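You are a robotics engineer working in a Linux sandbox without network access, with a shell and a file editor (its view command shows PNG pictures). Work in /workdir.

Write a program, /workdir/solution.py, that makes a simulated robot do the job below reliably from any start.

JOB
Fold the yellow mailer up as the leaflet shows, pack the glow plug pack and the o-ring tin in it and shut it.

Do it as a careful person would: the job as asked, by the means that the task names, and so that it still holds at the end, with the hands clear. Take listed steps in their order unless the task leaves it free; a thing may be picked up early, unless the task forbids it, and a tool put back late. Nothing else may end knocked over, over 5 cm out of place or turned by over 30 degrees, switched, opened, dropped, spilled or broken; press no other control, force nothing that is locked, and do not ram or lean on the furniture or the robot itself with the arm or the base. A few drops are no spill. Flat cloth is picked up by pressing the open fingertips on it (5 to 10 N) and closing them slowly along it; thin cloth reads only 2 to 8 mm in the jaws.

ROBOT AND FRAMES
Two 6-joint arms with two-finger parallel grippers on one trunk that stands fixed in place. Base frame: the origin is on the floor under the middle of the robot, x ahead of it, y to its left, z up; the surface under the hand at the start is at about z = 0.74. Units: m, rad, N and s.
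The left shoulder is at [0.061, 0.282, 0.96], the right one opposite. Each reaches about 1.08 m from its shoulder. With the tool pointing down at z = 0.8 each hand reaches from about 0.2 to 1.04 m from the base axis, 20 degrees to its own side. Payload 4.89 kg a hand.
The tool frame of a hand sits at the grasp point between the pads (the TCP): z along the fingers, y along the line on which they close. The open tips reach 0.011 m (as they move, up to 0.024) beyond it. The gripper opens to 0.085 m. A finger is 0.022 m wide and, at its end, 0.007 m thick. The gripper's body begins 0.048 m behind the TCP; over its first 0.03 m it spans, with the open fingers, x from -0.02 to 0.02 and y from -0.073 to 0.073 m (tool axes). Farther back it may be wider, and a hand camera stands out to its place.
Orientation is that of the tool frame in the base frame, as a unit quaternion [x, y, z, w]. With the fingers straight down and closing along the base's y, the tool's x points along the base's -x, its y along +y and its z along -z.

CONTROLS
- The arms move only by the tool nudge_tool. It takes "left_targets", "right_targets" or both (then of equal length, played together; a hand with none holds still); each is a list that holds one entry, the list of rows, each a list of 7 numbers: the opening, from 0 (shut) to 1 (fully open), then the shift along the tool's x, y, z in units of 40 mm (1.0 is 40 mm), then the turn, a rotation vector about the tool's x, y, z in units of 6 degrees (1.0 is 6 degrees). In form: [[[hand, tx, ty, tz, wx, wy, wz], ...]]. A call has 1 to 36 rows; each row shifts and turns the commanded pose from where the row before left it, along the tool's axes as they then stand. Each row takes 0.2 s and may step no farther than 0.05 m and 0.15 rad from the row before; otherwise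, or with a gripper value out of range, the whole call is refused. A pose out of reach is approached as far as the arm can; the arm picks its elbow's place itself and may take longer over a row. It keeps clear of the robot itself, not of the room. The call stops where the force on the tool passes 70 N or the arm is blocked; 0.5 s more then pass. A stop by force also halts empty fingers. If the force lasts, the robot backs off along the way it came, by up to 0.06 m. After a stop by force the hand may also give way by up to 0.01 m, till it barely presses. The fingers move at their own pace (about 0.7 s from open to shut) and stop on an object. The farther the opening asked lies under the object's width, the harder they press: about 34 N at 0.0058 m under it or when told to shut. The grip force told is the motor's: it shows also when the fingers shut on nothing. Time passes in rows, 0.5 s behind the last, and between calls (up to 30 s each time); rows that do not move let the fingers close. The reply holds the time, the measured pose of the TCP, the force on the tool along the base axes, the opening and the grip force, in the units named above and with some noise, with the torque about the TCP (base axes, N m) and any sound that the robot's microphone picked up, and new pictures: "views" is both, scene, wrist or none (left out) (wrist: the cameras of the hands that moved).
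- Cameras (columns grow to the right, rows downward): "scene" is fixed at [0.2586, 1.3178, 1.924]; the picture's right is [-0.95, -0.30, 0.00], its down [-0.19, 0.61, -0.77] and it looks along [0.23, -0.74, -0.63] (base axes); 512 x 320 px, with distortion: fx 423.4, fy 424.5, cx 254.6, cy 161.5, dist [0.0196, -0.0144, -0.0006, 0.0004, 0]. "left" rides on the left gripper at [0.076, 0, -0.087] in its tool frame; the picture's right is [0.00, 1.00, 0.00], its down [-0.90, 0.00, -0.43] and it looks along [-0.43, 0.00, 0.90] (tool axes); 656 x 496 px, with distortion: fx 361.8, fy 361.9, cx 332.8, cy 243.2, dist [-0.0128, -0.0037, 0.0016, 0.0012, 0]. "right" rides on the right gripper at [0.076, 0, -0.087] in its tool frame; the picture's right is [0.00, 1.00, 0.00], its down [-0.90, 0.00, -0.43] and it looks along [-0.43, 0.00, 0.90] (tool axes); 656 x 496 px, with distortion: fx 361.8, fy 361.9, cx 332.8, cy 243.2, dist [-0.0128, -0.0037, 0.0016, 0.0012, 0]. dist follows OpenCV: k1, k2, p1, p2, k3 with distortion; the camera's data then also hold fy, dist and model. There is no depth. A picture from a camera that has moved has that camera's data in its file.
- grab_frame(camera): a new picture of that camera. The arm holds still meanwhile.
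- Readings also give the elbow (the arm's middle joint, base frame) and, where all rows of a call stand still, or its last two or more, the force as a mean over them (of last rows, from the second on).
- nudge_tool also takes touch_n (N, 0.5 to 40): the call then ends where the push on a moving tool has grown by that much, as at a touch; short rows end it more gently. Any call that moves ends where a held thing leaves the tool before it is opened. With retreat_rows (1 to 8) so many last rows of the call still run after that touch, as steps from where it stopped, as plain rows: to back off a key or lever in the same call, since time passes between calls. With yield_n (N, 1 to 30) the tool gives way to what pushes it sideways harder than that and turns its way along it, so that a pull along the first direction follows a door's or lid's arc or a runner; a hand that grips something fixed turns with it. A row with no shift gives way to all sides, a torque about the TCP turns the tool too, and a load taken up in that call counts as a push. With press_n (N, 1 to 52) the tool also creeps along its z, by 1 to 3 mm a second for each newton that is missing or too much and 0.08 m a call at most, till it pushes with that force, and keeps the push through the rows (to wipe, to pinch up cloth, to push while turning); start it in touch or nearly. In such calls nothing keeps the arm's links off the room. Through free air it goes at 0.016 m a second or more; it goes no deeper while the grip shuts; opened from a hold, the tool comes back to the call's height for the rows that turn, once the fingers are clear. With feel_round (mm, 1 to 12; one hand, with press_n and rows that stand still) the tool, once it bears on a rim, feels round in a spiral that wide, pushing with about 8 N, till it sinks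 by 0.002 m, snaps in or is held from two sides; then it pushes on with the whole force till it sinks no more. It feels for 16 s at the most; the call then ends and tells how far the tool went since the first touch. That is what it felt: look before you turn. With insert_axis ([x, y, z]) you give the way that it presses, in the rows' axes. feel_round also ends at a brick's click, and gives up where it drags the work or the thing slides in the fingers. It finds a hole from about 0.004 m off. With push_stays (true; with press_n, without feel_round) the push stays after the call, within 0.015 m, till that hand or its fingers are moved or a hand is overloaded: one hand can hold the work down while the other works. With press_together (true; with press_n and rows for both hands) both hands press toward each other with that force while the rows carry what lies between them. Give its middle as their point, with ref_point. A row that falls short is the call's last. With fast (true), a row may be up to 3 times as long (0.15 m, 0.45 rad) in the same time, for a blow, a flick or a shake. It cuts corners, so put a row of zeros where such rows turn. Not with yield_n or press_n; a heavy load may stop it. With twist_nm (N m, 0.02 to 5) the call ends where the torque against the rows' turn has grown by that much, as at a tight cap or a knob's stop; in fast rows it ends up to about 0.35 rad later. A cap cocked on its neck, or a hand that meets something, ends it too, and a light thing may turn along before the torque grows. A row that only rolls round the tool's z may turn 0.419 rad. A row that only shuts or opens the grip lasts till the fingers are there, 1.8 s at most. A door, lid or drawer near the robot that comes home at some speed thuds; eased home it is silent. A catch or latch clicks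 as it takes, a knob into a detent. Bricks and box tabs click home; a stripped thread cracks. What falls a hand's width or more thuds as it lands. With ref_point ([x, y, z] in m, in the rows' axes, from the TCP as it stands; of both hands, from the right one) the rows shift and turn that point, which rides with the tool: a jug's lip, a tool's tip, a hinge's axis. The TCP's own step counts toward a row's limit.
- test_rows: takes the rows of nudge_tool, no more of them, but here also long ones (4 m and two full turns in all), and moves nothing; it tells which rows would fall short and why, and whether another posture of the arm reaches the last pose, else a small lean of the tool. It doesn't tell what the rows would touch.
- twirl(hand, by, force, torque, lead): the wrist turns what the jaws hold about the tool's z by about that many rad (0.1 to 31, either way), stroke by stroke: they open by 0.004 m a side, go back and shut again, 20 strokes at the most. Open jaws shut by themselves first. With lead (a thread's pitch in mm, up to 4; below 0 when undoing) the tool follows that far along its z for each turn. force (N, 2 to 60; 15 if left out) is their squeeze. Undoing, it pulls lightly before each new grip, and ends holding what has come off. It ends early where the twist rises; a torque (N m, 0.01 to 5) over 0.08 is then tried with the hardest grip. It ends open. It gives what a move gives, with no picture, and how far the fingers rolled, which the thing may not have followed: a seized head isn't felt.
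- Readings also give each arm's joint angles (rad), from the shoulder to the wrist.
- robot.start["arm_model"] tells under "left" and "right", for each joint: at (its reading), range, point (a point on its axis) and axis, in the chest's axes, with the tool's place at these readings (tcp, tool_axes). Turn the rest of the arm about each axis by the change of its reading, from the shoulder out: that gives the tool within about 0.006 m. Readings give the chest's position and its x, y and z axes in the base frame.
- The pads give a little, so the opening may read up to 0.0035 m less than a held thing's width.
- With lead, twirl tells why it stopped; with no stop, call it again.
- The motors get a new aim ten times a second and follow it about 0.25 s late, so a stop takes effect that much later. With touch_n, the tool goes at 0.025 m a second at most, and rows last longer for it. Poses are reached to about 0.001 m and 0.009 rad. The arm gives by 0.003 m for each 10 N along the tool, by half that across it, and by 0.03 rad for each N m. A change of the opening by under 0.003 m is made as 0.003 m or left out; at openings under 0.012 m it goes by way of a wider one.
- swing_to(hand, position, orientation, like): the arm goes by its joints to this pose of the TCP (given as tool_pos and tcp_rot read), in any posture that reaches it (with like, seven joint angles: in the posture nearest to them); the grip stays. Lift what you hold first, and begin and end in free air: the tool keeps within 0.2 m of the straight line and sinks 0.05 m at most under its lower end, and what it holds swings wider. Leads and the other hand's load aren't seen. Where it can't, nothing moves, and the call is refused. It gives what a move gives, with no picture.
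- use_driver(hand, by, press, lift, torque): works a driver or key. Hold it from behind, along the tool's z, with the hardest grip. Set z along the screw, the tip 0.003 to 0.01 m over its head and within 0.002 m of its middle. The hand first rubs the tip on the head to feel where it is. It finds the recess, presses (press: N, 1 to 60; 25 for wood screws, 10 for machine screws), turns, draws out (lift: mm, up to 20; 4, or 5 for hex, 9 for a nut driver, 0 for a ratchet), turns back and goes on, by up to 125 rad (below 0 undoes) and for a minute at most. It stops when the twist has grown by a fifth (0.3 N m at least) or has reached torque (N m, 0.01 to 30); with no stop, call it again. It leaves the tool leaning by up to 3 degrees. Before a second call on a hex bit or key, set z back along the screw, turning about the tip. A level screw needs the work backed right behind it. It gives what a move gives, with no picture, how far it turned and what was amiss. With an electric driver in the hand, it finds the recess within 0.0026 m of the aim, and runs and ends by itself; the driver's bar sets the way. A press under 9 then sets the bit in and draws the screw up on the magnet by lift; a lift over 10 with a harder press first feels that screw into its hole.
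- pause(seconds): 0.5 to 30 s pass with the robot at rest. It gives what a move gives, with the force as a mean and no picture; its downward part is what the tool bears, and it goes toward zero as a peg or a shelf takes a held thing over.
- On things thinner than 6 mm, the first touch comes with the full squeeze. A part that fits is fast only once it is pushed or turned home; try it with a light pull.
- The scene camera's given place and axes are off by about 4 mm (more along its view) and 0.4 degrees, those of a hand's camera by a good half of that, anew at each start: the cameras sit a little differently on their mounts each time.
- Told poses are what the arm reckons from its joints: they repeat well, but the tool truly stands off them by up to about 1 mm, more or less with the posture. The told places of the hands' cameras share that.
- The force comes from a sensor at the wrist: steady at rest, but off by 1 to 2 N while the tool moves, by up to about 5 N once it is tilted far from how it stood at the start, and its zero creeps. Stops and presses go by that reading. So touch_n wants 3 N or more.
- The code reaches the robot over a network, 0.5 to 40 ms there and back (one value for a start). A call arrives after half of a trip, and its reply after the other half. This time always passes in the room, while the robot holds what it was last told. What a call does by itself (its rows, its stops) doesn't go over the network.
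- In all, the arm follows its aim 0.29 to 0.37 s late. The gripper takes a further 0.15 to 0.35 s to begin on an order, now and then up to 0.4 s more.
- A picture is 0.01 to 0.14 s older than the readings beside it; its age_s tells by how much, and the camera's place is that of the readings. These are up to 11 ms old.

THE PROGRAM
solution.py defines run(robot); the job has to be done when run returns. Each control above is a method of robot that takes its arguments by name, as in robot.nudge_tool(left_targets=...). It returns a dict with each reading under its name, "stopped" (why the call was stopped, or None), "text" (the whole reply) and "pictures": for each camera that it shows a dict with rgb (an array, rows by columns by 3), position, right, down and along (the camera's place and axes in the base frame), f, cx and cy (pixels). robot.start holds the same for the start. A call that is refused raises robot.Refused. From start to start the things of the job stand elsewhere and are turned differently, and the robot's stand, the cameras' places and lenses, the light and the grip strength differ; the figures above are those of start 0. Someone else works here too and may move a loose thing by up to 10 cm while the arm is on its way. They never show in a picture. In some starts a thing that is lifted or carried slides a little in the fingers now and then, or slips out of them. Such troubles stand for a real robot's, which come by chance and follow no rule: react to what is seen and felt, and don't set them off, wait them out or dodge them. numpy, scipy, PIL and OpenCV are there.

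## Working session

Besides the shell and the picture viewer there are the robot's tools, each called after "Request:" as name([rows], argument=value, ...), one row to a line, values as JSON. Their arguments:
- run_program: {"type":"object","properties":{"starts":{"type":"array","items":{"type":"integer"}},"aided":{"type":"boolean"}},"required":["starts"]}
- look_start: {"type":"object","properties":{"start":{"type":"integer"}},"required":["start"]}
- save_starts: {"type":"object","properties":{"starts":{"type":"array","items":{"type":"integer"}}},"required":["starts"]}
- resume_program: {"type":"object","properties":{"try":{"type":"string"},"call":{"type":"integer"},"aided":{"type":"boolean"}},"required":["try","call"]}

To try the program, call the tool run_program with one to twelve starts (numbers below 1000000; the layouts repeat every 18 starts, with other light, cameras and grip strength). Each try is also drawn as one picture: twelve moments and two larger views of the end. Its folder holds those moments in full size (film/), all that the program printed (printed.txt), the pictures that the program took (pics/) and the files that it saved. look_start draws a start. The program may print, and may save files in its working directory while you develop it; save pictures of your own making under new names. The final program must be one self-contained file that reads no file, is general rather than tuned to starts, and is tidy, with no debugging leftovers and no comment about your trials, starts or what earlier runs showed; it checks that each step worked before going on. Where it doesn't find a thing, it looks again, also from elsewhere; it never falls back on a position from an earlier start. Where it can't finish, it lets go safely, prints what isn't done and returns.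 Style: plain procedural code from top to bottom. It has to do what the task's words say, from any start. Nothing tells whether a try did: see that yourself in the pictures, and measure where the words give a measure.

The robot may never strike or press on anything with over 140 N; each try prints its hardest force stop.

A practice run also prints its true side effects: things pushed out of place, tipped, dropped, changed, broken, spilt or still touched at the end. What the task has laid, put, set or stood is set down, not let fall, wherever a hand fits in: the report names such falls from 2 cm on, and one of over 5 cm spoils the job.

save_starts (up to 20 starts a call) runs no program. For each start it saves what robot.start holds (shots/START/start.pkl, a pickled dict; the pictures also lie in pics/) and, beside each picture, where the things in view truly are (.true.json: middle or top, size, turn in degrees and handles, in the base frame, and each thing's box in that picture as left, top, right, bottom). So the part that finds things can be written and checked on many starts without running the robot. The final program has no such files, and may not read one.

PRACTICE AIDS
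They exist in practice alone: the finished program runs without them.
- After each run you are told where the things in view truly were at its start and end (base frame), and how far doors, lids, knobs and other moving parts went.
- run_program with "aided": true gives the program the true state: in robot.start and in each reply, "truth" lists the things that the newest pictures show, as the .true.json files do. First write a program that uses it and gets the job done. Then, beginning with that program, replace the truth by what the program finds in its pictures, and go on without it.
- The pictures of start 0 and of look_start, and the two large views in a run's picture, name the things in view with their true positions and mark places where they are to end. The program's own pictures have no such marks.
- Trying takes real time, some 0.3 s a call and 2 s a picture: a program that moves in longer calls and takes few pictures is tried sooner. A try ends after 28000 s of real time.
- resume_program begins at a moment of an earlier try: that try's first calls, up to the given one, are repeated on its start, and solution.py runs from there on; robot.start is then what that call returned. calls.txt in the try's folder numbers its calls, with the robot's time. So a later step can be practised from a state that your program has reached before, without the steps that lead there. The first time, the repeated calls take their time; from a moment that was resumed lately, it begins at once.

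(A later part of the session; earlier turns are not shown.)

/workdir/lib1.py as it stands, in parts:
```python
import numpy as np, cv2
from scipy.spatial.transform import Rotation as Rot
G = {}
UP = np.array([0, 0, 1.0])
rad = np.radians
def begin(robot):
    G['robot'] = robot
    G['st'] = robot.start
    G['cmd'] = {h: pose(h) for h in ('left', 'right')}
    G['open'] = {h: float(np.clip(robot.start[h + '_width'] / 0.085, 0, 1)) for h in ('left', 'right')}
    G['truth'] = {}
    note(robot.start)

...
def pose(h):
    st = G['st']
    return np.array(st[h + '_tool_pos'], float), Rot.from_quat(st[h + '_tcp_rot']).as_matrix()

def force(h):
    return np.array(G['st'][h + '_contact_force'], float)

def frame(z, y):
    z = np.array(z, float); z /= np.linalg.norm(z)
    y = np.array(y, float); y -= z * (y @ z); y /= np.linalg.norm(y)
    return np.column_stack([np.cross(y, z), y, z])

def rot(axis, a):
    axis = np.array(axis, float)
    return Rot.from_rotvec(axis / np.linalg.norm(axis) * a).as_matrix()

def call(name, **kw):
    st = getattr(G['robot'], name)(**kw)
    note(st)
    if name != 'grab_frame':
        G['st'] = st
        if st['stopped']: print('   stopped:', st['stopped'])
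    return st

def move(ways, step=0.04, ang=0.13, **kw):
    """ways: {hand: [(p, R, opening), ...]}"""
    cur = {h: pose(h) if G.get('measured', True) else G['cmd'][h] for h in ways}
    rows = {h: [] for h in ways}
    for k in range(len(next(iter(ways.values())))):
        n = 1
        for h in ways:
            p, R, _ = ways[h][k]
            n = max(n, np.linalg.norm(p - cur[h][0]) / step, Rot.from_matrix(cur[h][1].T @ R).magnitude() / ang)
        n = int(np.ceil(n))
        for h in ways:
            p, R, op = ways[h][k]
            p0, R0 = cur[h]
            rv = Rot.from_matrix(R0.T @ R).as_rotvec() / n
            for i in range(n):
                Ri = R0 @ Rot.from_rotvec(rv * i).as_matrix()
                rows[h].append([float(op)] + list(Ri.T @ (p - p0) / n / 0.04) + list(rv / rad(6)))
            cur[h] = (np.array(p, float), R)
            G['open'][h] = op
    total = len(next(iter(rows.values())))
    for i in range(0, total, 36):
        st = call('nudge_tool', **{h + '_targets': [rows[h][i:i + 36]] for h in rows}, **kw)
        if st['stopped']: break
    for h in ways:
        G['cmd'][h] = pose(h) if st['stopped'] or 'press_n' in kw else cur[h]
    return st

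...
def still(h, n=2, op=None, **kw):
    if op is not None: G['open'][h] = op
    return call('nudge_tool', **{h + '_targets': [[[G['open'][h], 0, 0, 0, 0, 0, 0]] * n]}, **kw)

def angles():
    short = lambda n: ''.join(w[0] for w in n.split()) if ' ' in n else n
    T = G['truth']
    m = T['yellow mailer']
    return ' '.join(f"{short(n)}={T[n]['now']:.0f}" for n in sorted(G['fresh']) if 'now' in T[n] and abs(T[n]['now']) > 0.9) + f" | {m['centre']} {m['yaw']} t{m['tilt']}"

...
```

Request:
run_program(starts=[16], aided=true)

```text
start 16: the program ran to its end; ended at 72 s after 47 calls; force stops 0; side effects: none; picture: runs/004_start16/film.png
truly, at the start (base frame, m): yellow mailer middle [0.612, 0.0, 0.741], turned -89.0 degrees; glow plug pack middle [0.701, 0.25, 0.748], turned -83.0 degrees; yellow mailer inside top [0.616, 0.0, 0.743], turned -89.0 degrees; o-ring tin middle [0.539, -0.286, 0.748], turned -61.0 degrees; yellow mailer left inner wall middle [0.608, 0.178, 0.741], turned to -0.0 degrees (shut 90.0, open 0.0); yellow mailer left wall top middle [0.609, 0.146, 0.741], turned to -0.0 degrees (shut 90.0, open 0.0); yellow mailer left front ear middle [0.531, 0.101, 0.741], turned to -0.0 degrees (shut 90.0, open 0.0); yellow mailer right inner wall middle [0.616, -0.178, 0.741], turned to -0.0 degrees (shut 90.0, open 0.0); yellow mailer left outer wall middle [0.61, 0.113, 0.741], turned to -0.0 degrees (shut 90.0, open 0.0); yellow mailer right wall top middle [0.616, -0.146, 0.741], turned to -0.0 degrees (shut 90.0, open 0.0); yellow mailer right back ear middle [0.694, -0.101, 0.741], turned to 0.0 degrees (shut 90.0, open 0.0); yellow mailer right outer wall middle [0.615, -0.113, 0.741], turned to -0.0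 degrees (shut 90.0, open 0.0); yellow mailer left back ear middle [0.69, 0.104, 0.741], turned to 0.0 degrees (shut 90.0, open 0.0); yellow mailer front wall middle [0.532, -0.002, 0.741], turned to 0.0 degrees (shut 90.0, open 0.0); yellow mailer right lid wing middle [0.775, -0.09, 0.741], turned to 0.0 degrees (shut 90.0, open 0.0); yellow mailer right front ear middle [0.535, -0.104, 0.741], turned to -0.0 degrees (shut 90.0, open 0.0)
truly, at the end (base frame, m): yellow mailer middle [0.612, 0.016, 0.742], turned -89.0 degrees; glow plug pack middle [0.701, 0.25, 0.748], turned -83.0 degrees; yellow mailer inside top [0.616, 0.017, 0.743], turned -89.0 degrees; o-ring tin middle [0.539, -0.286, 0.748], turned -61.0 degrees; yellow mailer front wall middle [0.531, 0.015, 0.742], turned to 0.0 degrees (shut 90.0, open 0.0); yellow mailer back wall middle [0.693, 0.018, 0.741], turned to -0.0 degrees (shut 90.0, open 0.0); yellow mailer left outer wall middle [0.609, 0.129, 0.742], turned to 0.0 degrees (shut 90.0, open 0.0); yellow mailer right outer wall middle [0.614, -0.097, 0.742], turned to 0.0 degrees (shut 90.0, open 0.0); yellow mailer left front ear middle [0.53, 0.117, 0.742], turned to 0.0 degrees (shut 90.0, open 0.0); yellow mailer left back ear middle [0.689, 0.121, 0.742], turned to 0.0 degrees (shut 90.0, open 0.0); yellow mailer right front ear middle [0.535, -0.088, 0.742], turned to 0.0 degrees (shut 90.0, open 0.0); yellow mailer right back ear middle [0.694, -0.084, 0.742], turned to 0.0 degrees (shut 90.0, open 0.0); yellow mailer left wall top middle [0.608, 0.162, 0.742], turned to -0.0 degrees (shut 90.0, open 0.0); yellow mailer right wall top middle [0.615, -0.129, 0.742], turned to -0.0 degrees (shut 90.0, open 0.0); yellow mailer lid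 middle [0.772, 0.02, 0.741], turned to 0.0 degrees (shut 90.0, open 0.0); yellow mailer left inner wall middle [0.607, 0.194, 0.742], turned to -0.0 degrees (shut 90.0, open 0.0)
truly, parts that move: yellow mailer left inner wall turns from 90 (shut) to 0 (open) degrees: -0 at the start, -0 to -0 on the way, -0 at the end; yellow mailer left wall top turns from 90 (shut) to 0 (open) degrees: -0 at the start, -0 to -0 on the way, -0 at the end; yellow mailer left front ear turns from 90 (shut) to 0 (open) degrees: -0 at the start, -0 to -0 on the way, 0 at the end; yellow mailer right inner wall turns from 90 (shut) to 0 (open) degrees: -0 at the start, -0 to -0 on the way, -0 at the end; yellow mailer left outer wall turns from 90 (shut) to 0 (open) degrees: -0 at the start, -0 to -0 on the way, 0 at the end; yellow mailer right wall top turns from 90 (shut) to 0 (open) degrees: -0 at the start, -0 to -0 on the way, -0 at the end; yellow mailer right back ear turns from 90 (shut) to 0 (open) degrees: 0 at the start, 0 to 0 on the way, 0 at the end; yellow mailer right outer wall turns from 90 (shut) to 0 (open) degrees: -0 at the start, -0 to -0 on the way, 0 at the end
 t0
  +2mm r:[ 619.6 -360.1  763.8] F[-3.1  0.2  9.6] w0.0  | [0.612, 0.0, 0.741] -89.0 t0
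  +2mm r:[ 619.6 -360.1  763.8] F[-4.4  0.2 14.4] w0.0  | [0.612, 0.0, 0.741] -89.0 t0
   still r:[ 619.6 -360.1  763.8] F[-4.4  0.3 14.5] w0.0  | [0.612, 0.0, 0.741] -89.0 t0
   still r:[ 619.6 -360.1  763.8] F[-4.6  0.3 14.5] w0.0  | [0.612, 0.0, 0.741] -89.0 t0
  -20mm r:[ 619.9 -359.8  778.2] F[ 0.1 -0.3 -0.6] w0.0  | [0.612, 0.0, 0.741] -89.0 t0
   stopped: stopped in row 5 (right hand): the force on the tool changed by as much as was asked; the commanded pose now lies on the row's line, as far along as the tool got
card r:[ 6.095e+02 -4.000e-01  7.668e+02] F[0.2 0.1 0.7] w0.0  | [0.613, 0.0, 0.741] -89.0 t0
press 4 r:[ 6.095e+02 -4.000e-01  7.668e+02] F[-1.  -0.4  2.8] w0.0  | [0.613, 0.0, 0.741] -89.0 t0
pper_force: 21.6
right_joint angles: [0.456, 0.745, 0.0, 1.562, 2.304, 1.566, 0.456]
right_elbow: [0.316, -0.287, 1.2719]
right joints allow a turn about the tool's z of: [2.618, -3.491]
chest position: [-0.0001, -0.0001, 0.9598]
chest axes: [[1.0, 0.0, 0.0001], [0.0, 1.0, 0.0], [-0.0001, 0.0, 1.0]]
press 8 r:[ 6.095e+02 -4.000e-01  7.666e+02] F[-2.5 -1.7  8.9] w0.0  | [0.613, 0.0, 0.741] -89.0 t0
pper_force: 21.3
right_joint angles: [0.456, 0.745, 0.0, 1.562, 2.304, 1.566, 0.456]
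right_elbow: [0.316, -0.287, 1.2719]
right joints allow a turn about the tool's z of: [2.618, -3.491]
chest position: [-0.0002, -0.0001, 0.9598]
chest axes: [[1.0, 0.0, 0.0002], [0.0, 1.0, 0.0], [-0.0002, 0.0, 1.0]]
press 15 r:[ 6.095e+02 -4.000e-01  7.665e+02] F[-4.6 -2.4 15.7] w0.0  | [0.613, 0.0, 0.741] -89.0 t0
orce: 20.8
right_joint angles: [0.456, 0.747, 0.0, 1.56, 2.304, 1.567, 0.456]
right_elbow: [0.316, -0.287, 1.2719]
right joints allow a turn about the tool's z of: [2.618, -3.491]
chest position: [-0.0004, -0.0001, 0.9598]
chest axes: [[1.0, 0.0, 0.0004], [0.0, 1.0, 0.0001], [-0.0004, -0.0001, 1.0]]
drag 20 r:[610.4  18.7 767.1] F[ 0.4 -2.3  4.7] w0.0  | [0.615, 0.016, 0.741] -89.0 t0
twist 15 r:[610.4  19.2 767. ] F[0.  0.2 7.2] w0.0  | [0.615, 0.016, 0.741] -89.0 t0
   stopped: stopped in row 10 (right hand): the force on the tool changed by as much as was asked; the commanded pose now lies on the row's line, as far along as the tool got
twist 30 open r:[610.6  19.3 753.5] F[-0.1 -0.4  8. ] w85.7  | [0.613, 0.016, 0.741] -89.0 t0
[0.03, -0.01, 0.25]
twist -30 open r:[610.   19.5 753.6] F[-0.5  0.7  4.7] w85.3  | [0.612, 0.016, 0.741] -89.0 t0
[-0.03, -0.06, -0.11]
taken
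```

```bash
cd /workdir; cat runs/004*/printed.txt
```

```text
   stopped: stopped in row 13 (right hand): the force on the tool changed by as much as was asked; the commanded pose now lies on the row's line, as far along as the tool got
op 1 r:[ 620.2 -359.6  751.1] F[0.1 0.4 1. ] w85.3  | [0.612, 0.0, 0.741] -89.0 t0
   still r:[ 620.3 -359.7  751.1] F[-0.2  0.   0.1] w85.3  | [0.612, 0.0, 0.741] -89.0 t0
   stopped: stopped in row 10 (right hand): the force on the tool changed by as much as was asked; the commanded pose now lies on the row's line, as far along as the tool got
op 0.8 r:[ 620.3 -359.8  756.9] F[-0.5 -0.3  0.6] w68.4  | [0.612, 0.0, 0.741] -89.0 t0
   still r:[ 620.2 -359.7  756.9] F[-0.2 -0.7  0.9] w68.4  | [0.612, 0.0, 0.741] -89.0 t0
   stopped: stopped in row 8 (right hand): the force on the tool changed by as much as was asked; the commanded pose now lies on the row's line, as far along as the tool got
op 0.6 r:[ 619.9 -359.9  760.9] F[-0.1  0.2  0.6] w51.1  | [0.612, 0.0, 0.741] -89.0 t0
   still r:[ 620.  -360.   760.9] F[-0.4  0.3  0.4] w51.1  | [0.612, 0.0, 0.741] -89.0 t0
   stopped: stopped in row 7 (right hand): the force on the tool changed by as much as was asked; the commanded pose now lies on the row's line, as far along as the tool got
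op 0.4 r:[ 620.  -360.2  763.3] F[ 0.4 -0.2  0.1] w34.6  | [0.612, 0.0, 0.741] -89.0 t0
   still r:[ 620.  -360.2  763.3] F[ 0.4 -0.3  0. ] w34.6  | [0.612, 0.0, 0.741] -89.0 t0
   stopped: stopped in row 6 (right hand): the force on the tool changed by as much as was asked; the commanded pose now lies on the row's line, as far along as the tool got
op 0.2 r:[ 619.8 -360.   764.6] F[-0.4  0.5  0.4] w17.3  | [0.612, 0.0, 0.741] -89.0 t0
   still r:[ 619.9 -360.   764.6] F[0.1 0.5 0.3] w17.3  | [0.612, 0.0, 0.741] -89.0 t0
   stopped: stopped in row 6 (right hand): the force on the tool changed by as much as was asked; the commanded pose now lies on the row's line, as far along as the tool got
op 0.0 r:[ 619.6 -360.1  763.9] F[-0.6  0.5  0.9] w0.0  | [0.612, 0.0, 0.741] -89.0 t0
   still r:[ 619.6 -360.1  763.9] F[-0.2  0.2  0.3] w0.0  | [0.612, 0.0, 0.741] -89.0 t0
clock: 38.3
left_tool_pos: [0.4987, 0.2563, 1.0557]
left_tcp_rot: [0.0, 1.0, 0.0, 0.0]
left_contact_force: [0.3, -0.3, 0.1]
left_mean force: [0.23, -0.15, 0.16]
left_wrist_torque: [0.06, 0.02, 0.03]
left_width: 0.0853
left_gripper_force: 0.1
left_joint angles: [0.066, -0.08, 0.0, 1.871, 1.792, 1.571, 0.066]
left_elbow: [0.026, 0.4149, 1.384]
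right_tool_pos: [0.6196, -0.3601, 0.7639]
right_tcp_rot: [0.0, 1.0, -0.003, 0.0]
right_contact_force: [-0.2, 0.2, 0.3]
right_mean force: [-0.26, 0.23, 0.17]
right_wrist_torque: [-0.03, -0.04, 0.01]
right_width: 0.0
right_gripper_force: 23.3
right_joint angles: [-0.133, 0.539, 0.0, 1.979, 2.519, 1.576, -0.133]
right_elbow: [0.277, -0.4418, 1.325]
right joints allow a turn about the tool's z of: [3.142, -2.793]
chest position: [-0.0, -0.0001, 0.9598]
chest axes: [[1.0, 0.0, 0.0], [0.0, 1.0, 0.0], [0.0, 0.0, 1.0]]
  +2mm r:[ 619.6 -360.1  763.8] F[-1.7  0.1  4.9] w0.0  | [0.612, 0.0, 0.741] -89.0 t0
  +2mm r:[ 619.6 -360.1  763.8] F[-3.1  0.2  9.6] w0.0  | [0.612, 0.0, 0.741] -89.0 t0
  +2mm r:[ 619.6 -360.1  763.8] F[-4.4  0.2 14.4] w0.0  | [0.612, 0.0, 0.741] -89.0 t0
   still r:[ 619.6 -360.1  763.8] F[-4.4  0.3 14.5] w0.0  | [0.612, 0.0, 0.741] -89.0 t0
   still r:[ 619.6 -360.1  763.8] F[-4.6  0.3 14.5] w0.0  | [0.612, 0.0, 0.741] -89.0 t0
  -20mm r:[ 619.9 -359.8  778.2] F[ 0.1 -0.3 -0.6] w0.0  | [0.612, 0.0, 0.741] -89.0 t0
   stopped: stopped in row 5 (right hand): the force on the tool changed by as much as was asked; the commanded pose now lies on the row's line, as far along as the tool got
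card r:[ 6.095e+02 -4.000e-01  7.668e+02] F[0.2 0.1 0.7] w0.0  | [0.613, 0.0, 0.741] -89.0 t0
press 4 r:[ 6.095e+02 -4.000e-01  7.668e+02] F[-1.  -0.4  2.8] w0.0  | [0.613, 0.0, 0.741] -89.0 t0
pper_force: 21.6
right_joint angles: [0.456, 0.745, 0.0, 1.562, 2.304, 1.566, 0.456]
right_elbow: [0.316, -0.287, 1.2719]
right joints allow a turn about the tool's z of: [2.618, -3.491]
chest position: [-0.0001, -0.0001, 0.9598]
chest axes: [[1.0, 0.0, 0.0001], [0.0, 1.0, 0.0], [-0.0001, 0.0, 1.0]]
press 8 r:[ 6.095e+02 -4.000e-01  7.666e+02] F[-2.5 -1.7  8.9] w0.0  | [0.613, 0.0, 0.741] -89.0 t0
pper_force: 21.3
right_joint angles: [0.456, 0.745, 0.0, 1.562, 2.304, 1.566, 0.456]
right_elbow: [0.316, -0.287, 1.2719]
right joints allow a turn about the tool's z of: [2.618, -3.491]
chest position: [-0.0002, -0.0001, 0.9598]
chest axes: [[1.0, 0.0, 0.0002], [0.0, 1.0, 0.0], [-0.0002, 0.0, 1.0]]
press 15 r:[ 6.095e+02 -4.000e-01  7.665e+02] F[-4.6 -2.4 15.7] w0.0  | [0.613, 0.0, 0.741] -89.0 t0
orce: 20.8
right_joint angles: [0.456, 0.747, 0.0, 1.56, 2.304, 1.567, 0.456]
right_elbow: [0.316, -0.287, 1.2719]
right joints allow a turn about the tool's z of: [2.618, -3.491]
chest position: [-0.0004, -0.0001, 0.9598]
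chest axes: [[1.0, 0.0, 0.0004], [0.0, 1.0, 0.0001], [-0.0004, -0.0001, 1.0]]
drag 20 r:[610.4  18.7 767.1] F[ 0.4 -2.3  4.7] w0.0  | [0.615, 0.016, 0.741] -89.0 t0
twist 15 r:[610.4  19.2 767. ] F[0.  0.2 7.2] w0.0  | [0.615, 0.016, 0.741] -89.0 t0
   stopped: stopped in row 10 (right hand): the force on the tool changed by as much as was asked; the commanded pose now lies on the row's line, as far along as the tool got
twist 30 open r:[610.6  19.3 753.5] F[-0.1 -0.4  8. ] w85.7  | [0.613, 0.016, 0.741] -89.0 t0
[0.03, -0.01, 0.25]
twist -30 open r:[610.   19.5 753.6] F[-0.5  0.7  4.7] w85.3  | [0.612, 0.016, 0.741] -89.0 t0
[-0.03, -0.06, -0.11]
taken
```

```bash
cd /workdir; python3 - <<'EOF'
s=open('lib1.py').read()
s=s.replace("cur = {h: pose(h) if G.get('measured', True) else G['cmd'][h] for h in ways}","cur = {h: G['cmd'][h] for h in ways}")
s=s.replace("if st['stopped']: print('   stopped:', st['stopped'])","if st['stopped'] and 'as was asked' not in st['stopped']: print('   stopped:', st['stopped'])")
s+='''
def reach(op):
    return np.interp(op, [0, 0.1, 0.2, 0.4, 0.6, 0.8, 1], [23.9, 24.6, 24.6, 23.3, 20.9, 16.9, 11.1]) / 1000

def true_frame():
    T = G['truth']
    a = rad(T['yellow mailer']['yaw'])
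    G['org'] = np.array(T['yellow mailer']['centre'][:2] + [0.740])
    G['axes'] = rot(UP, a)

def M(x, y, z):
    return G['org'] + G['axes'] @ np.array([x, y, z]) / 1000

def V(x, y, z):
    return G['axes'] @ np.array([x, y, z], float)

def tipat(P, R, op, x=0, y=0, z=0):
    """TCP pose that puts the point (x, y, reach + z) [mm] of the tool at P"""
    return (P - R @ np.array([x / 1000, y / 1000, reach(op) + z / 1000]), R, op)

def local(h):
    p, R = pose(h)
    return np.round(G['axes'].T @ (p + R[:, 2] * reach(G['open'][h]) - G['org']) * 1000, 1)

def show(tag, *hs):
    print(tag, *[f"{h[0]}:{local(h)} F{np.round(G['axes'].T @ force(h), 1)}" for h in hs], angles())

def snap(*cams):
    for c in cams: call('grab_frame', camera=c)
'''
open('lib1.py','w').write(s)
EOF
cat lib1.py > solution.py; cat >> solution.py <<'EOF'

def run(robot):
    begin(robot); true_frame()
    t = rad(30)
    RL = frame(V(np.sin(t),0,-np.cos(t)), V(0,-1,0))   # camera outward (left)
    print(RL[:,0])
    if RL[1,0] < 0: RL = RL @ rot(UP, np.pi)
    move({'left':[tipat(M(-50,0,80),RL,0), tipat(M(-50,0,12),RL,0)]})
    still('left', 8, press_n=15, push_stays=True, insert_axis=list(RL.T@-UP))
    show('hold','left')
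    RR = frame(-UP, V(0,1,0))
    if RR[1,0] > 0: RR = RR @ rot(UP, np.pi)
    sy = np.sign(RR[:,1]@V(0,1,0))
    move({'right':[tipat(M(55,-116,80),RR,0,y=7*sy), tipat(M(55,-116,5),RR,0,y=7*sy)]})
    move({'right':[tipat(M(55,-116,-5),RR,0,y=7*sy)]}, touch_n=3, step=0.002)
    show('table','right')
    z0 = local('right')[2]+0.2
    move({'right':[tipat(M(55,-116,z0),RR,0,y=7*sy)]})
    snap('right')
    for y in (-111.5,-110.5,-109.5,-108.5):
        move({'right':[tipat(M(55,y,z0),RR,0,y=7*sy)]})
        show(f'y {y}','right','left')
    r = 57.1
    for a in (2,5,10,20,30,40,50):
        move({'right':[tipat(M(55,-51.4-r*np.cos(rad(a)),z0+r*np.sin(rad(a))),RR,0,y=7*sy)]}, step=0.003)
        show(f'a {a}','right')
    snap('right','scene')
EOF
```

```text
(no output)
```

Request:
run_program(starts=[16], aided=true)

```text
start 16: the program ran to its end; ended at 23 s after 19 calls; force stops 0; side effects: spares mailer is still touched; picture: runs/005_start16/film.png
truly, at the start (base frame, m): yellow mailer middle [0.612, 0.0, 0.741], turned -89.0 degrees; glow plug pack middle [0.701, 0.25, 0.748], turned -83.0 degrees; yellow mailer inside top [0.616, 0.0, 0.743], turned -89.0 degrees; o-ring tin middle [0.539, -0.286, 0.748], turned -61.0 degrees; yellow mailer left inner wall middle [0.608, 0.178, 0.741], turned to -0.0 degrees (shut 90.0, open 0.0); yellow mailer left wall top middle [0.609, 0.146, 0.741], turned to -0.0 degrees (shut 90.0, open 0.0); yellow mailer left front ear middle [0.531, 0.101, 0.741], turned to -0.0 degrees (shut 90.0, open 0.0); yellow mailer right inner wall middle [0.616, -0.178, 0.741], turned to -0.0 degrees (shut 90.0, open 0.0); yellow mailer left outer wall middle [0.61, 0.113, 0.741], turned to -0.0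 degrees (shut 90.0, open 0.0); yellow mailer right wall top middle [0.616, -0.146, 0.741], turned to -0.0 degrees (shut 90.0, open 0.0); yellow mailer right back ear middle [0.694, -0.101, 0.741], turned to 0.0 degrees (shut 90.0, open 0.0); yellow mailer right outer wall middle [0.615, -0.113, 0.741], turned to -0.0 degrees (shut 90.0, open 0.0); yellow mailer left back ear middle [0.69, 0.104, 0.741], turned to 0.0 degrees (shut 90.0, open 0.0); yellow mailer front wall middle [0.532, -0.002, 0.741], turned to 0.0 degrees (shut 90.0, open 0.0); yellow mailer right lid wing middle [0.775, -0.09, 0.741], turned to 0.0 degrees (shut 90.0, open 0.0); yellow mailer right front ear middle [0.535, -0.104, 0.741], turned to -0.0 degrees (shut 90.0, open 0.0)
truly, at the end (base frame, m): yellow mailer middle [0.613, 0.0, 0.741], turned -89.0 degrees; glow plug pack middle [0.701, 0.25, 0.748], turned -83.0 degrees; yellow mailer inside top [0.617, 0.0, 0.743], turned -89.0 degrees; yellow mailer left outer wall middle [0.61, 0.113, 0.742], turned to 0.0 degrees (shut 90.0, open 0.0); yellow mailer right front ear middle [0.535, -0.104, 0.742], turned to 0.0 degrees (shut 90.0, open 0.0); yellow mailer front wall middle [0.532, -0.002, 0.741], turned to 0.0 degrees (shut 90.0, open 0.0); yellow mailer left wall top middle [0.61, 0.146, 0.742], turned to -0.0 degrees (shut 90.0, open 0.0); yellow mailer left front ear middle [0.531, 0.101, 0.741], turned to 0.0 degrees (shut 90.0, open 0.0); yellow mailer left back ear middle [0.69, 0.104, 0.742], turned to 0.0 degrees (shut 90.0, open 0.0); yellow mailer back wall middle [0.694, 0.002, 0.741], turned to 0.0 degrees (shut 90.0, open 0.0); yellow mailer left inner wall middle [0.609, 0.178, 0.742], turned to -0.0 degrees (shut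 90.0, open 0.0); yellow mailer right outer wall middle [0.615, -0.113, 0.742], turned to 0.0 degrees (shut 90.0, open 0.0); yellow mailer right wall top middle [0.616, -0.146, 0.742], turned to -0.0 degrees (shut 90.0, open 0.0); yellow mailer left lid wing middle [0.771, 0.097, 0.742], turned to 0.0 degrees (shut 90.0, open 0.0); yellow mailer right inner wall middle [0.616, -0.178, 0.742], turned to -0.0 degrees (shut 90.0, open 0.0); yellow mailer lid middle [0.773, 0.003, 0.741], turned to -0.0 degrees (shut 90.0, open 0.0)
truly, parts that move: yellow mailer left inner wall turns from 90 (shut) to 0 (open) degrees: -0 at the start, -0 to -0 on the way, -0 at the end; yellow mailer left wall top turns from 90 (shut) to 0 (open) degrees: -0 at the start, -0 to -0 on the way, -0 at the end; yellow mailer left front ear turns from 90 (shut) to 0 (open) degrees: -0 at the start, -0 to -0 on the way, 0 at the end; yellow mailer right inner wall turns from 90 (shut) to 0 (open) degrees: -0 at the start, -0 to -0 on the way, -0 at the end; yellow mailer left outer wall turns from 90 (shut) to 0 (open) degrees: -0 at the start, -0 to -0 on the way, 0 at the end; yellow mailer right wall top turns from 90 (shut) to 0 (open) degrees: -0 at the start, -0 to -0 on the way, -0 at the end; yellow mailer right back ear turns from 90 (shut) to 0 (open) degrees: 0 at the start, 0 to 0 on the way, 0 at the end; yellow mailer right outer wall turns from 90 (shut) to 0 (open) degrees: -0 at the start, -0 to -0 on the way, 0 at the end
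[ 0.01511423 -0.8658935   0.5       ]
hold l:[-49.9  -0.6   8. ] F[-1.  -2.9 15.2]  | [0.613, 0.0, 0.741] -89.0 t0
table r:[  54.2 -123.2    0.2] F[ 0.2 -0.3  0.2]  | [0.613, 0.0, 0.741] -89.0 t0
y -111.5 r:[  55.1 -118.6    0.4] F[-0.1 -0.5  0.2] l:[-49.9  -0.5   8. ] F[-0.7 -2.7 15.4]  | [0.613, 0.0, 0.741] -89.0 t0
y -110.5 r:[  54.9 -117.1    0.4] F[ 0.2 -0.3 -0.1] l:[-49.9  -0.5   8. ] F[-1.  -2.6 15. ]  | [0.613, 0.0, 0.741] -89.0 t0
y -109.5 r:[  55.3 -115.9    0.4] F[-0.2 -0.5 -0.1] l:[-49.9  -0.5   8. ] F[-0.9 -2.6 15.6]  | [0.613, 0.0, 0.741] -89.0 t0
y -108.5 r:[  54.6 -115.5    0.9] F[ 0.3 -0.3 -0.4] l:[-49.9  -0.5   8. ] F[-0.7 -2.6 15. ]  | [0.613, 0.0, 0.741] -89.0 t0
a 2 r:[  55.4 -114.8    2.1] F[-0.  -0.5  0.7]  | [0.613, 0.0, 0.741] -89.0 t0
a 5 r:[  55.1 -115.     5. ] F[-0.  -0.3 -0.5]  | [0.613, 0.0, 0.741] -89.0 t0
a 10 r:[  54.6 -114.3    9.6] F[-0.3  0.2 -0.1]  | [0.613, 0.0, 0.741] -89.0 t0
a 20 r:[  55.6 -112.    19.7] F[-0.2  0.  -0.5]  | [0.613, 0.0, 0.741] -89.0 t0
a 30 r:[  55.2 -107.3   29. ] F[-0.3 -0.2  0. ]  | [0.613, 0.0, 0.741] -89.0 t0
a 40 r:[  55.3 -101.6   36.7] F[ 0.   0.  -0.2]  | [0.613, 0.0, 0.741] -89.0 t0
a 50 r:[ 54.7 -94.7  44.3] F[ 0.1 -0.4  0.1]  | [0.613, 0.0, 0.741] -89.0 t0
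```

```bash
cd /workdir; cat > mont.py <<'EOF'
import sys,glob,cv2,numpy as np
# mont.py run [first] [count] [cols] [pattern]
r=sorted(glob.glob(f'/workdir/runs/{int(sys.argv[1]):03d}_*'))[0]
pat=sys.argv[5] if len(sys.argv)>5 else '*'
f=[x for x in sorted(glob.glob(r+f'/pics/{pat}.png')) if '/000_' not in x]
a=int(sys.argv[2]) if len(sys.argv)>2 else 0; n=int(sys.argv[3]) if len(sys.argv)>3 else 6; cols=int(sys.argv[4]) if len(sys.argv)>4 else 3
f=f[a:][:n]
W,H=(520,393) if cols>2 else (656,496)
if cols>3: W,H=400,302
ims=[]
for x in f:
    i=cv2.imread(x)
    i=cv2.resize(i,(W,int(i.shape[0]*W/i.shape[1])),interpolation=cv2.INTER_AREA if i.shape[1]>W else cv2.INTER_CUBIC)
    o=np.zeros((H,W,3),np.uint8); o[:min(H,i.shape[0])]=i[:H]
    cv2.putText(o,x.split('/')[-1][:-4],(4,16),0,0.55,(0,0,255),2); ims.append(o)
while len(ims)%cols: ims.append(np.zeros((H,W,3),np.uint8))
cv2.imwrite('/workdir/tmp/a.png',np.vstack([np.hstack(ims[i:i+cols]) for i in range(0,len(ims),cols)]))
EOF
python3 mont.py 5; ls runs/005*/film; python3 -c "
import cv2,glob
print(cv2.imread(glob.glob('runs/005*/film/*')[0]).shape, cv2.imread(glob.glob('runs/005*/film.png')[0]).shape)"
```

```text
00_0s.png
01_6s.png
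02_6s.png
03_11s.png
04_11s.png
05_17s.png
06_17s.png
07_22s.png
08_22s.png
09_23s.png
10_23s.png
11_23s.png
(400, 640, 3) (1000, 1280, 3)
```

View /workdir/tmp/a.png

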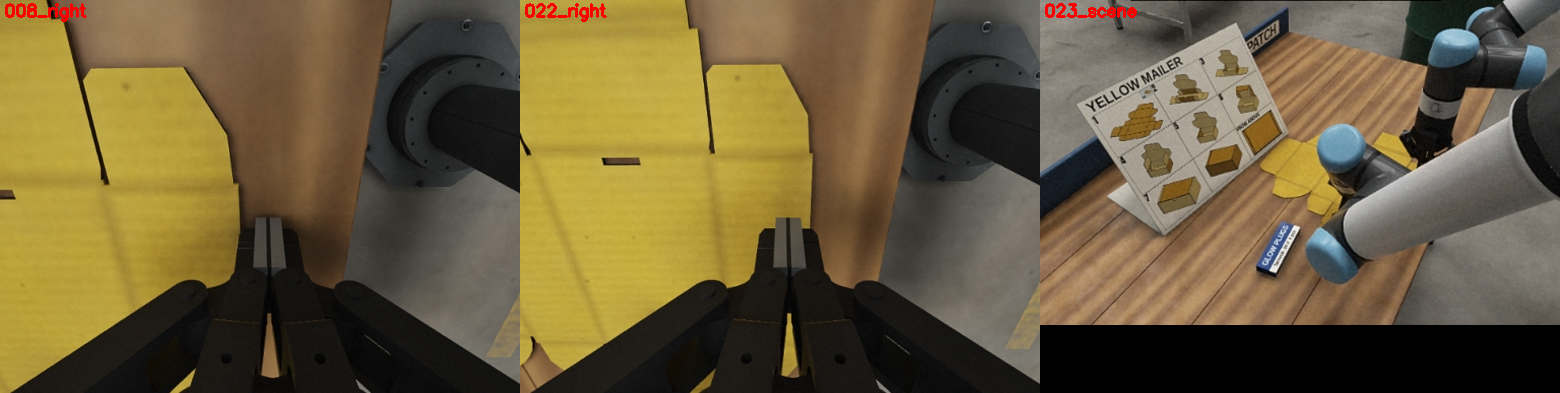

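View /workdir/runs/005_start16/film.png

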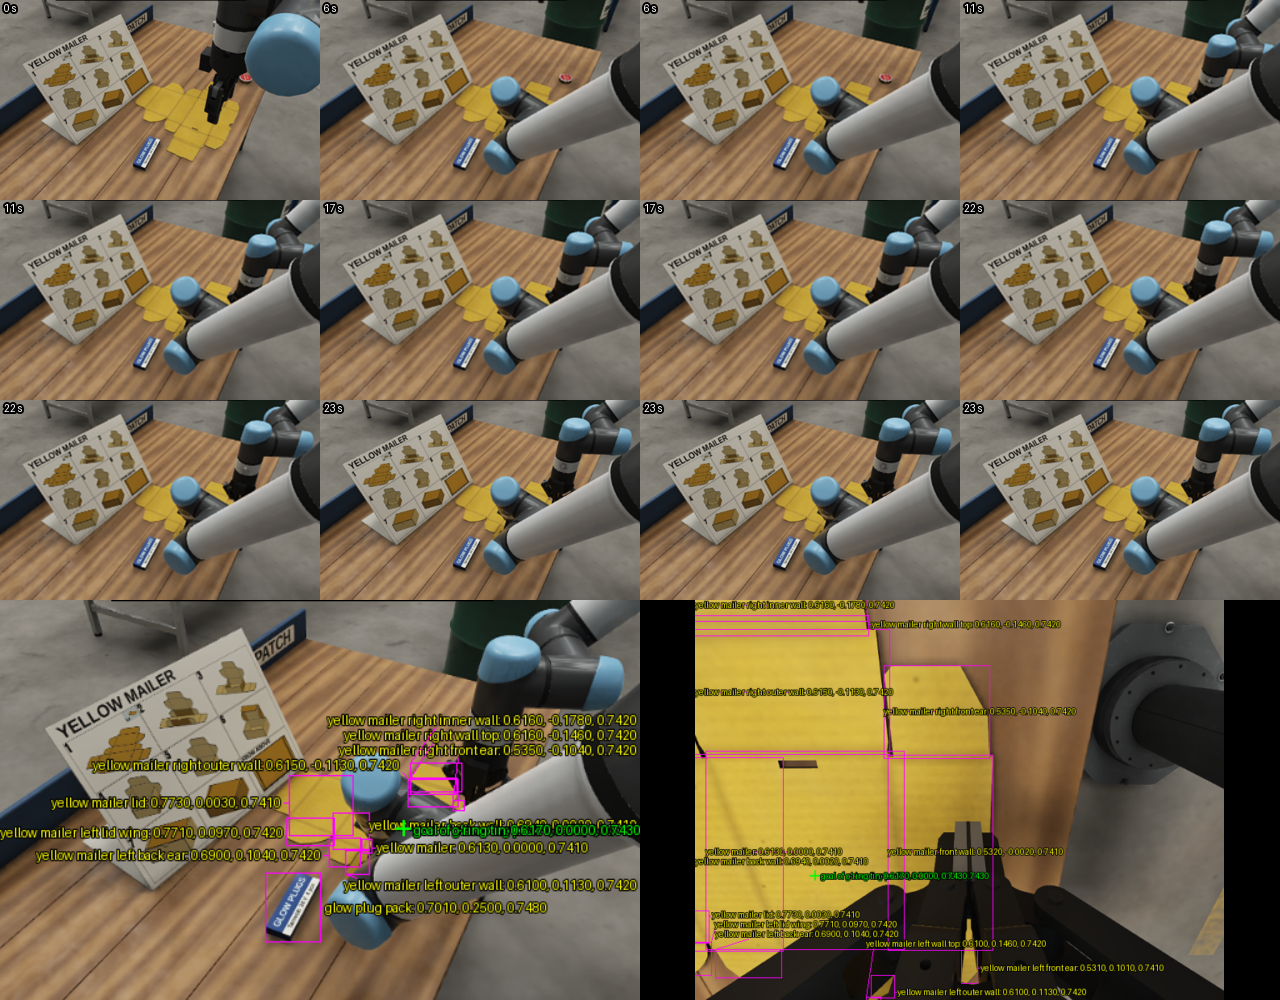

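```bash
cd /workdir; cat lib1.py > solution.py; cat >> solution.py <<'EOF'

def run(robot):
    begin(robot); true_frame()
    t = rad(30)
    RL = frame(V(np.sin(t),0,-np.cos(t)), V(0,-1,0))   # camera outward (left)
    if RL[1,0] < 0: RL = RL @ rot(UP, np.pi)
    move({'left':[tipat(M(-50,0,80),RL,0), tipat(M(-50,0,12),RL,0)]})
    still('left', 8, press_n=15, push_stays=True, insert_axis=list(RL.T@-UP))
    RR = frame(-UP, V(0,1,0))
    if RR[1,0] > 0: RR = RR @ rot(UP, np.pi)
    sy = np.sign(RR[:,1]@V(0,1,0))
    move({'right':[tipat(M(55,-116,80),RR,0,y=7*sy), tipat(M(55,-116,5),RR,0,y=7*sy)]})
    move({'right':[tipat(M(55,-116,-5),RR,0,y=7*sy)]}, touch_n=3, step=0.002)
    z0 = local('right')[2]+0.1
    move({'right':[tipat(M(55,-116,z0),RR,0,y=7*sy)]})
    for y in np.arange(-109,-100,0.7):
        move({'right':[tipat(M(55,y,z0),RR,0,y=7*sy)]})
        show(f'y {y:.1f}','right')
        if force('right')@V(0,-1,0) > 4: break
    r = 59.1; y0 = y + r
    for a in (2,5,10,20,30,40,50):
        move({'right':[tipat(M(55,y0-r*np.cos(rad(a)),z0+r*np.sin(rad(a))),RR,0,y=7*sy)]}, step=0.003)
        show(f'a {a}','right')
    snap('right')
EOF
```

```text
(no output)
```

Request:
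run_program(starts=[16], aided=true)

```text
start 16: the program ran to its end; ended at 27 s after 22 calls; force stops 0; side effects: spares mailer is still touched; picture: runs/006_start16/film.png
truly, at the start (base frame, m): yellow mailer middle [0.612, 0.0, 0.741], turned -89.0 degrees; glow plug pack middle [0.701, 0.25, 0.748], turned -83.0 degrees; yellow mailer inside top [0.616, 0.0, 0.743], turned -89.0 degrees; o-ring tin middle [0.539, -0.286, 0.748], turned -61.0 degrees; yellow mailer left inner wall middle [0.608, 0.178, 0.741], turned to -0.0 degrees (shut 90.0, open 0.0); yellow mailer left wall top middle [0.609, 0.146, 0.741], turned to -0.0 degrees (shut 90.0, open 0.0); yellow mailer left front ear middle [0.531, 0.101, 0.741], turned to -0.0 degrees (shut 90.0, open 0.0); yellow mailer right inner wall middle [0.616, -0.178, 0.741], turned to -0.0 degrees (shut 90.0, open 0.0); yellow mailer left outer wall middle [0.61, 0.113, 0.741], turned to -0.0 degrees (shut 90.0, open 0.0); yellow mailer right wall top middle [0.616, -0.146, 0.741], turned to -0.0 degrees (shut 90.0, open 0.0); yellow mailer right back ear middle [0.694, -0.101, 0.741], turned to 0.0 degrees (shut 90.0, open 0.0); yellow mailer right outer wall middle [0.615, -0.113, 0.741], turned to -0.0 degrees (shut 90.0, open 0.0); yellow mailer left back ear middle [0.69, 0.104, 0.741], turned to 0.0 degrees (shut 90.0, open 0.0); yellow mailer front wall middle [0.532, -0.002, 0.741], turned to 0.0 degrees (shut 90.0, open 0.0); yellow mailer right lid wing middle [0.775, -0.09, 0.741], turned to 0.0 degrees (shut 90.0, open 0.0); yellow mailer right front ear middle [0.535, -0.104, 0.741], turned to -0.0 degrees (shut 90.0, open 0.0)
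truly, at the end (base frame, m): yellow mailer middle [0.616, 0.001, 0.741], turned -87.0 degrees; glow plug pack middle [0.701, 0.25, 0.748], turned -83.0 degrees; yellow mailer inside top [0.62, 0.001, 0.743], turned -87.0 degrees; yellow mailer left outer wall middle [0.61, 0.113, 0.742], turned to 0.0 degrees (shut 90.0, open 0.0); yellow mailer right front ear middle [0.542, -0.106, 0.742], turned to 0.0 degrees (shut 90.0, open 0.0); yellow mailer front wall middle [0.535, -0.004, 0.742], turned to 0.6 degrees (shut 90.0, open 0.0); yellow mailer left wall top middle [0.608, 0.146, 0.742], turned to -0.0 degrees (shut 90.0, open 0.0); yellow mailer left front ear middle [0.531, 0.099, 0.742], turned to 0.0 degrees (shut 90.0, open 0.0); yellow mailer left back ear middle [0.69, 0.107, 0.742], turned to 0.0 degrees (shut 90.0, open 0.0); yellow mailer back wall middle [0.697, 0.005, 0.741], turned to 0.0 degrees (shut 90.0, open 0.0); yellow mailer left inner wall middle [0.607, 0.178, 0.742], turned to -0.0 degrees (shut 90.0, open 0.0); yellow mailer right outer wall middle [0.622, -0.112, 0.741], turned to -0.0 degrees (shut 90.0, open 0.0); yellow mailer right wall top middle [0.623, -0.145, 0.741], turned to 0.0 degrees (shut 90.0, open 0.0); yellow mailer left lid wing middle [0.771, 0.102, 0.742], turned to 0.0 degrees (shut 90.0, open 0.0); yellow mailer right inner wall middle [0.625, -0.177, 0.741], turned to -0.0 degrees (shut 90.0, open 0.0); yellow mailer lid middle [0.776, 0.009, 0.742], turned to -0.0 degrees (shut 90.0, open 0.0)
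truly, parts that move: yellow mailer left inner wall turns from 90 (shut) to 0 (open) degrees: -0 at the start, -0 to -0 on the way, -0 at the end; yellow mailer left wall top turns from 90 (shut) to 0 (open) degrees: -0 at the start, -0 to -0 on the way, -0 at the end; yellow mailer left front ear turns from 90 (shut) to 0 (open) degrees: -0 at the start, -0 to -0 on the way, 0 at the end; yellow mailer right inner wall turns from 90 (shut) to 0 (open) degrees: -0 at the start, -0 to -0 on the way, -0 at the end; yellow mailer left outer wall turns from 90 (shut) to 0 (open) degrees: -0 at the start, -0 to -0 on the way, 0 at the end; yellow mailer right wall top turns from 90 (shut) to 0 (open) degrees: -0 at the start, -0 to -0 on the way, 0 at the end; yellow mailer right back ear turns from 90 (shut) to 0 (open) degrees: 0 at the start, 0 to 0 on the way, 0 at the end; yellow mailer right outer wall turns from 90 (shut) to 0 (open) degrees: -0 at the start, -0 to -0 on the way, -0 at the end
y -109.0 r:[ 5.530e+01 -1.158e+02  1.000e-01] F[-0.2 -0.5  1.6]  | [0.613, 0.0, 0.741] -89.0 t0
y -108.3 r:[  54.9 -115.3    0.2] F[ 0.4 -1.1  0.2]  | [0.613, 0.0, 0.741] -89.0 t0
y -107.6 r:[  54.9 -114.5    0.3] F[-0.2 -2.5  0. ]  | [0.613, 0.0, 0.741] -89.0 t0
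y -106.9 r:[  54.9 -114.4    0.3] F[-0.4 -2.   0.1]  | [0.613, 0.0, 0.741] -89.0 t0
y -106.2 r:[ 5.540e+01 -1.135e+02  1.000e-01] F[ 1.3 -2.5  0.9]  | [0.614, 0.0, 0.741] -88.0 t0
y -105.5 r:[ 5.590e+01 -1.126e+02  1.000e-01] F[ 0.3 -2.9 -0.3]  | [0.614, 0.0, 0.741] -88.0 t0
y -104.8 r:[  55.4 -111.7    0. ] F[ 1.6 -3.5  0. ]  | [0.615, 0.0, 0.741] -88.0 t0
y -104.1 r:[  55.5 -111.6    0. ] F[ 2.  -3.9  0.1]  | [0.615, 0.0, 0.741] -88.0 t0
y -103.4 r:[  55.9 -110.3    0.3] F[ 1.9 -4.4  0.3]  | [0.616, 0.001, 0.741] -87.0 t0
a 2 r:[  55.9 -110.4    2. ] F[ 1.9 -3.5 -0.6] fw=2 | [0.616, 0.001, 0.741] -87.0 t0
a 5 r:[  55.6 -110.2    4.8] F[ 1.1 -2.9 -1.1] fw=4 | [0.616, 0.001, 0.741] -87.0 t0
a 10 r:[  55.3 -109.4   10.3] F[ 0.6 -0.3 -0.5]  | [0.616, 0.001, 0.741] -87.0 t0
a 20 r:[  55.4 -106.6   20.5] F[-0.  -0.1  0. ]  | [0.616, 0.001, 0.741] -87.0 t0
a 30 r:[  55.1 -101.8   29.5] F[ 0.1 -0.3 -0.4]  | [0.616, 0.001, 0.741] -87.0 t0
a 40 r:[ 54.9 -95.7  38.4] F[-0.4  0.1 -0.1]  | [0.616, 0.001, 0.741] -87.0 t0
a 50 r:[ 54.7 -89.   45.4] F[-0.2 -0.3 -0.4]  | [0.616, 0.001, 0.741] -87.0 t0
```

```bash
cd /workdir; sed -i 's/^import numpy as np, cv2$/import numpy as np, cv2\nnp.set_printoptions(suppress=True)/' lib1.py; cat lib1.py > solution.py; cat >> solution.py <<'EOF'

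def run(robot):
    begin(robot); true_frame()
    t = rad(35)
    RL = frame(V(np.sin(t),0,-np.cos(t)), V(0,-1,0))   # camera outward (left)
    if RL[1,0] < 0: RL = RL @ rot(UP, np.pi)
    move({'left':[tipat(M(30,35,80),RL,0,x=11), tipat(M(30,35,6),RL,0,x=11)]})
    still('left', 8, press_n=25, push_stays=True, insert_axis=list(RL.T@-UP))
    RR = frame(-UP, V(0,1,0))
    if RR[1,0] > 0: RR = RR @ rot(UP, np.pi)
    sy = np.sign(RR[:,1]@V(0,1,0))
    X=30
    move({'right':[tipat(M(X,-116,80),RR,0,y=6*sy), tipat(M(X,-116,5),RR,0,y=6*sy)]})
    move({'right':[tipat(M(X,-116,-5),RR,0,y=6*sy)]}, touch_n=3, step=0.002)
    z0 = local('right')[2]+0.1
    move({'right':[tipat(M(X,-116,z0),RR,0,y=6*sy)]})
    for y in np.arange(-109,-100,0.7):
        move({'right':[tipat(M(X,y,z0),RR,0,y=6*sy)]})
        if force('right')@V(0,-1,0) > 6: break
    show(f'y {y:.1f}','right','left')
    r = 59.1; y0 = y + r
    for a in (2,5,10,15,20,30,40,50):
        move({'right':[tipat(M(X,y0-r*np.cos(rad(a)),z0+r*np.sin(rad(a))),RR,0,y=6*sy)]}, step=0.003)
        still('right',3)
        show(f'a {a}','right')
    snap('right')
    move({'right':[tipat(M(X,-130,40),RR,0,y=6*sy)]})
    show('free','right')
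    call('pause',seconds=10)
    show('free','right')
EOF
```

```text
(no output)
```

Request:
run_program(starts=[16], aided=true)

```text
start 16: the program ran to its end; ended at 46 s after 29 calls; force stops 0; side effects: spares mailer is still touched; picture: runs/007_start16/film.png
truly, at the start (base frame, m): yellow mailer middle [0.612, 0.0, 0.741], turned -89.0 degrees; glow plug pack middle [0.701, 0.25, 0.748], turned -83.0 degrees; yellow mailer inside top [0.616, 0.0, 0.743], turned -89.0 degrees; o-ring tin middle [0.539, -0.286, 0.748], turned -61.0 degrees; yellow mailer left inner wall middle [0.608, 0.178, 0.741], turned to -0.0 degrees (shut 90.0, open 0.0); yellow mailer left wall top middle [0.609, 0.146, 0.741], turned to -0.0 degrees (shut 90.0, open 0.0); yellow mailer left front ear middle [0.531, 0.101, 0.741], turned to -0.0 degrees (shut 90.0, open 0.0); yellow mailer right inner wall middle [0.616, -0.178, 0.741], turned to -0.0 degrees (shut 90.0, open 0.0); yellow mailer left outer wall middle [0.61, 0.113, 0.741], turned to -0.0 degrees (shut 90.0, open 0.0); yellow mailer right wall top middle [0.616, -0.146, 0.741], turned to -0.0 degrees (shut 90.0, open 0.0); yellow mailer right back ear middle [0.694, -0.101, 0.741], turned to 0.0 degrees (shut 90.0, open 0.0); yellow mailer right outer wall middle [0.615, -0.113, 0.741], turned to -0.0 degrees (shut 90.0, open 0.0); yellow mailer left back ear middle [0.69, 0.104, 0.741], turned to 0.0 degrees (shut 90.0, open 0.0); yellow mailer front wall middle [0.532, -0.002, 0.741], turned to 0.0 degrees (shut 90.0, open 0.0); yellow mailer right lid wing middle [0.775, -0.09, 0.741], turned to 0.0 degrees (shut 90.0, open 0.0); yellow mailer right front ear middle [0.535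, -0.104, 0.741], turned to -0.0 degrees (shut 90.0, open 0.0)
truly, at the end (base frame, m): yellow mailer middle [0.614, 0.0, 0.741], turned -89.0 degrees; glow plug pack middle [0.701, 0.25, 0.748], turned -83.0 degrees; yellow mailer inside top [0.618, 0.0, 0.743], turned -89.0 degrees; o-ring tin middle [0.539, -0.286, 0.748], turned -61.0 degrees; yellow mailer back wall middle [0.695, 0.001, 0.742], turned to 0.0 degrees (shut 90.0, open 0.0); yellow mailer front wall middle [0.533, -0.002, 0.742], turned to 0.1 degrees (shut 90.0, open 0.0); yellow mailer right back ear middle [0.696, -0.101, 0.742], turned to 0.0 degrees (shut 90.0, open 0.0); yellow mailer right outer wall middle [0.617, -0.113, 0.742], turned to 0.0 degrees (shut 90.0, open 0.0); yellow mailer right front ear middle [0.537, -0.105, 0.742], turned to 0.0 degrees (shut 90.0, open 0.0); yellow mailer right wall top middle [0.618, -0.146, 0.742], turned to -0.0 degrees (shut 90.0, open 0.0); yellow mailer lid middle [0.774, 0.003, 0.742], turned to -0.0 degrees (shut 90.0, open 0.0); yellow mailer left back ear middle [0.691, 0.104, 0.742], turned to 0.0 degrees (shut 90.0, open 0.0); yellow mailer left outer wall middle [0.611, 0.112, 0.742], turned to 0.0 degrees (shut 90.0, open 0.0); yellow mailer right lid wing middle [0.777, -0.09, 0.742], turned to 0.0 degrees (shut 90.0, open 0.0); yellow mailer left front ear middle [0.532, 0.1, 0.742], turned to 0.0 degrees (shut 90.0, open 0.0); yellow mailer right inner wall middle [0.618, -0.178, 0.742], turned to -0.0 degrees (shut 90.0, open 0.0)
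truly, parts that move: yellow mailer left inner wall turns from 90 (shut) to 0 (open) degrees: -0 at the start, -0 to -0 on the way, -0 at the end; yellow mailer left wall top turns from 90 (shut) to 0 (open) degrees: -0 at the start, -0 to -0 on the way, -0 at the end; yellow mailer left front ear turns from 90 (shut) to 0 (open) degrees: -0 at the start, -0 to -0 on the way, 0 at the end; yellow mailer right inner wall turns from 90 (shut) to 0 (open) degrees: -0 at the start, -0 to -0 on the way, -0 at the end; yellow mailer left outer wall turns from 90 (shut) to 0 (open) degrees: -0 at the start, -0 to -0 on the way, 0 at the end; yellow mailer right wall top turns from 90 (shut) to 0 (open) degrees: -0 at the start, -0 to -0 on the way, -0 at the end; yellow mailer right back ear turns from 90 (shut) to 0 (open) degrees: 0 at the start, 0 to 0 on the way, 0 at the end; yellow mailer right outer wall turns from 90 (shut) to 0 (open) degrees: -0 at the start, -0 to -0 on the way, 0 at the end
y -106.2 r:[  30.7 -113.8    0. ] F[ 0.2 -6.2  0.5] l:[38.7 35.6  9. ] F[-3.2 -1.9 23.8]  | [0.614, 0.0, 0.741] -89.0 t0
a 2 r:[  30.5 -113.6    1.6] F[ 0.  -5.5 -0.5] fw=2 | [0.614, 0.0, 0.741] -89.0 t0
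a 5 r:[  30.7 -113.3    3.9] F[ 0.1 -5.  -0.8] fw=4 | [0.614, 0.0, 0.741] -89.0 t0
a 10 r:[  30.8 -112.9    9.3] F[ 0.5 -4.5 -1.6] fw=9 | [0.614, 0.0, 0.742] -89.0 t0
a 15 r:[  30.4 -109.3   15.3] F[-0.2 -0.4  0.2]  | [0.614, 0.0, 0.741] -89.0 t0
a 20 r:[  30.3 -108.2   20.4] F[ 0.   0.1 -0.5]  | [0.614, 0.0, 0.741] -89.0 t0
a 30 r:[  30.8 -104.    29.6] F[ 0.2  0.2 -0.8]  | [0.614, 0.0, 0.741] -89.0 t0
a 40 r:[ 30.8 -98.   37.6] F[-0.2  0.3 -0.3]  | [0.614, 0.0, 0.741] -89.0 t0
a 50 r:[ 30.4 -90.2  45.2] F[ 0.2 -0.3 -0.6]  | [0.614, 0.0, 0.741] -89.0 t0
free r:[  30.5 -135.8   40. ] F[-0.3  0.3 -0.5]  | [0.614, 0.0, 0.741] -89.0 t0
free r:[  30.7 -135.7   39.9] F[-0.1  0.2 -0.3]  | [0.614, 0.0, 0.741] -89.0 t0
```

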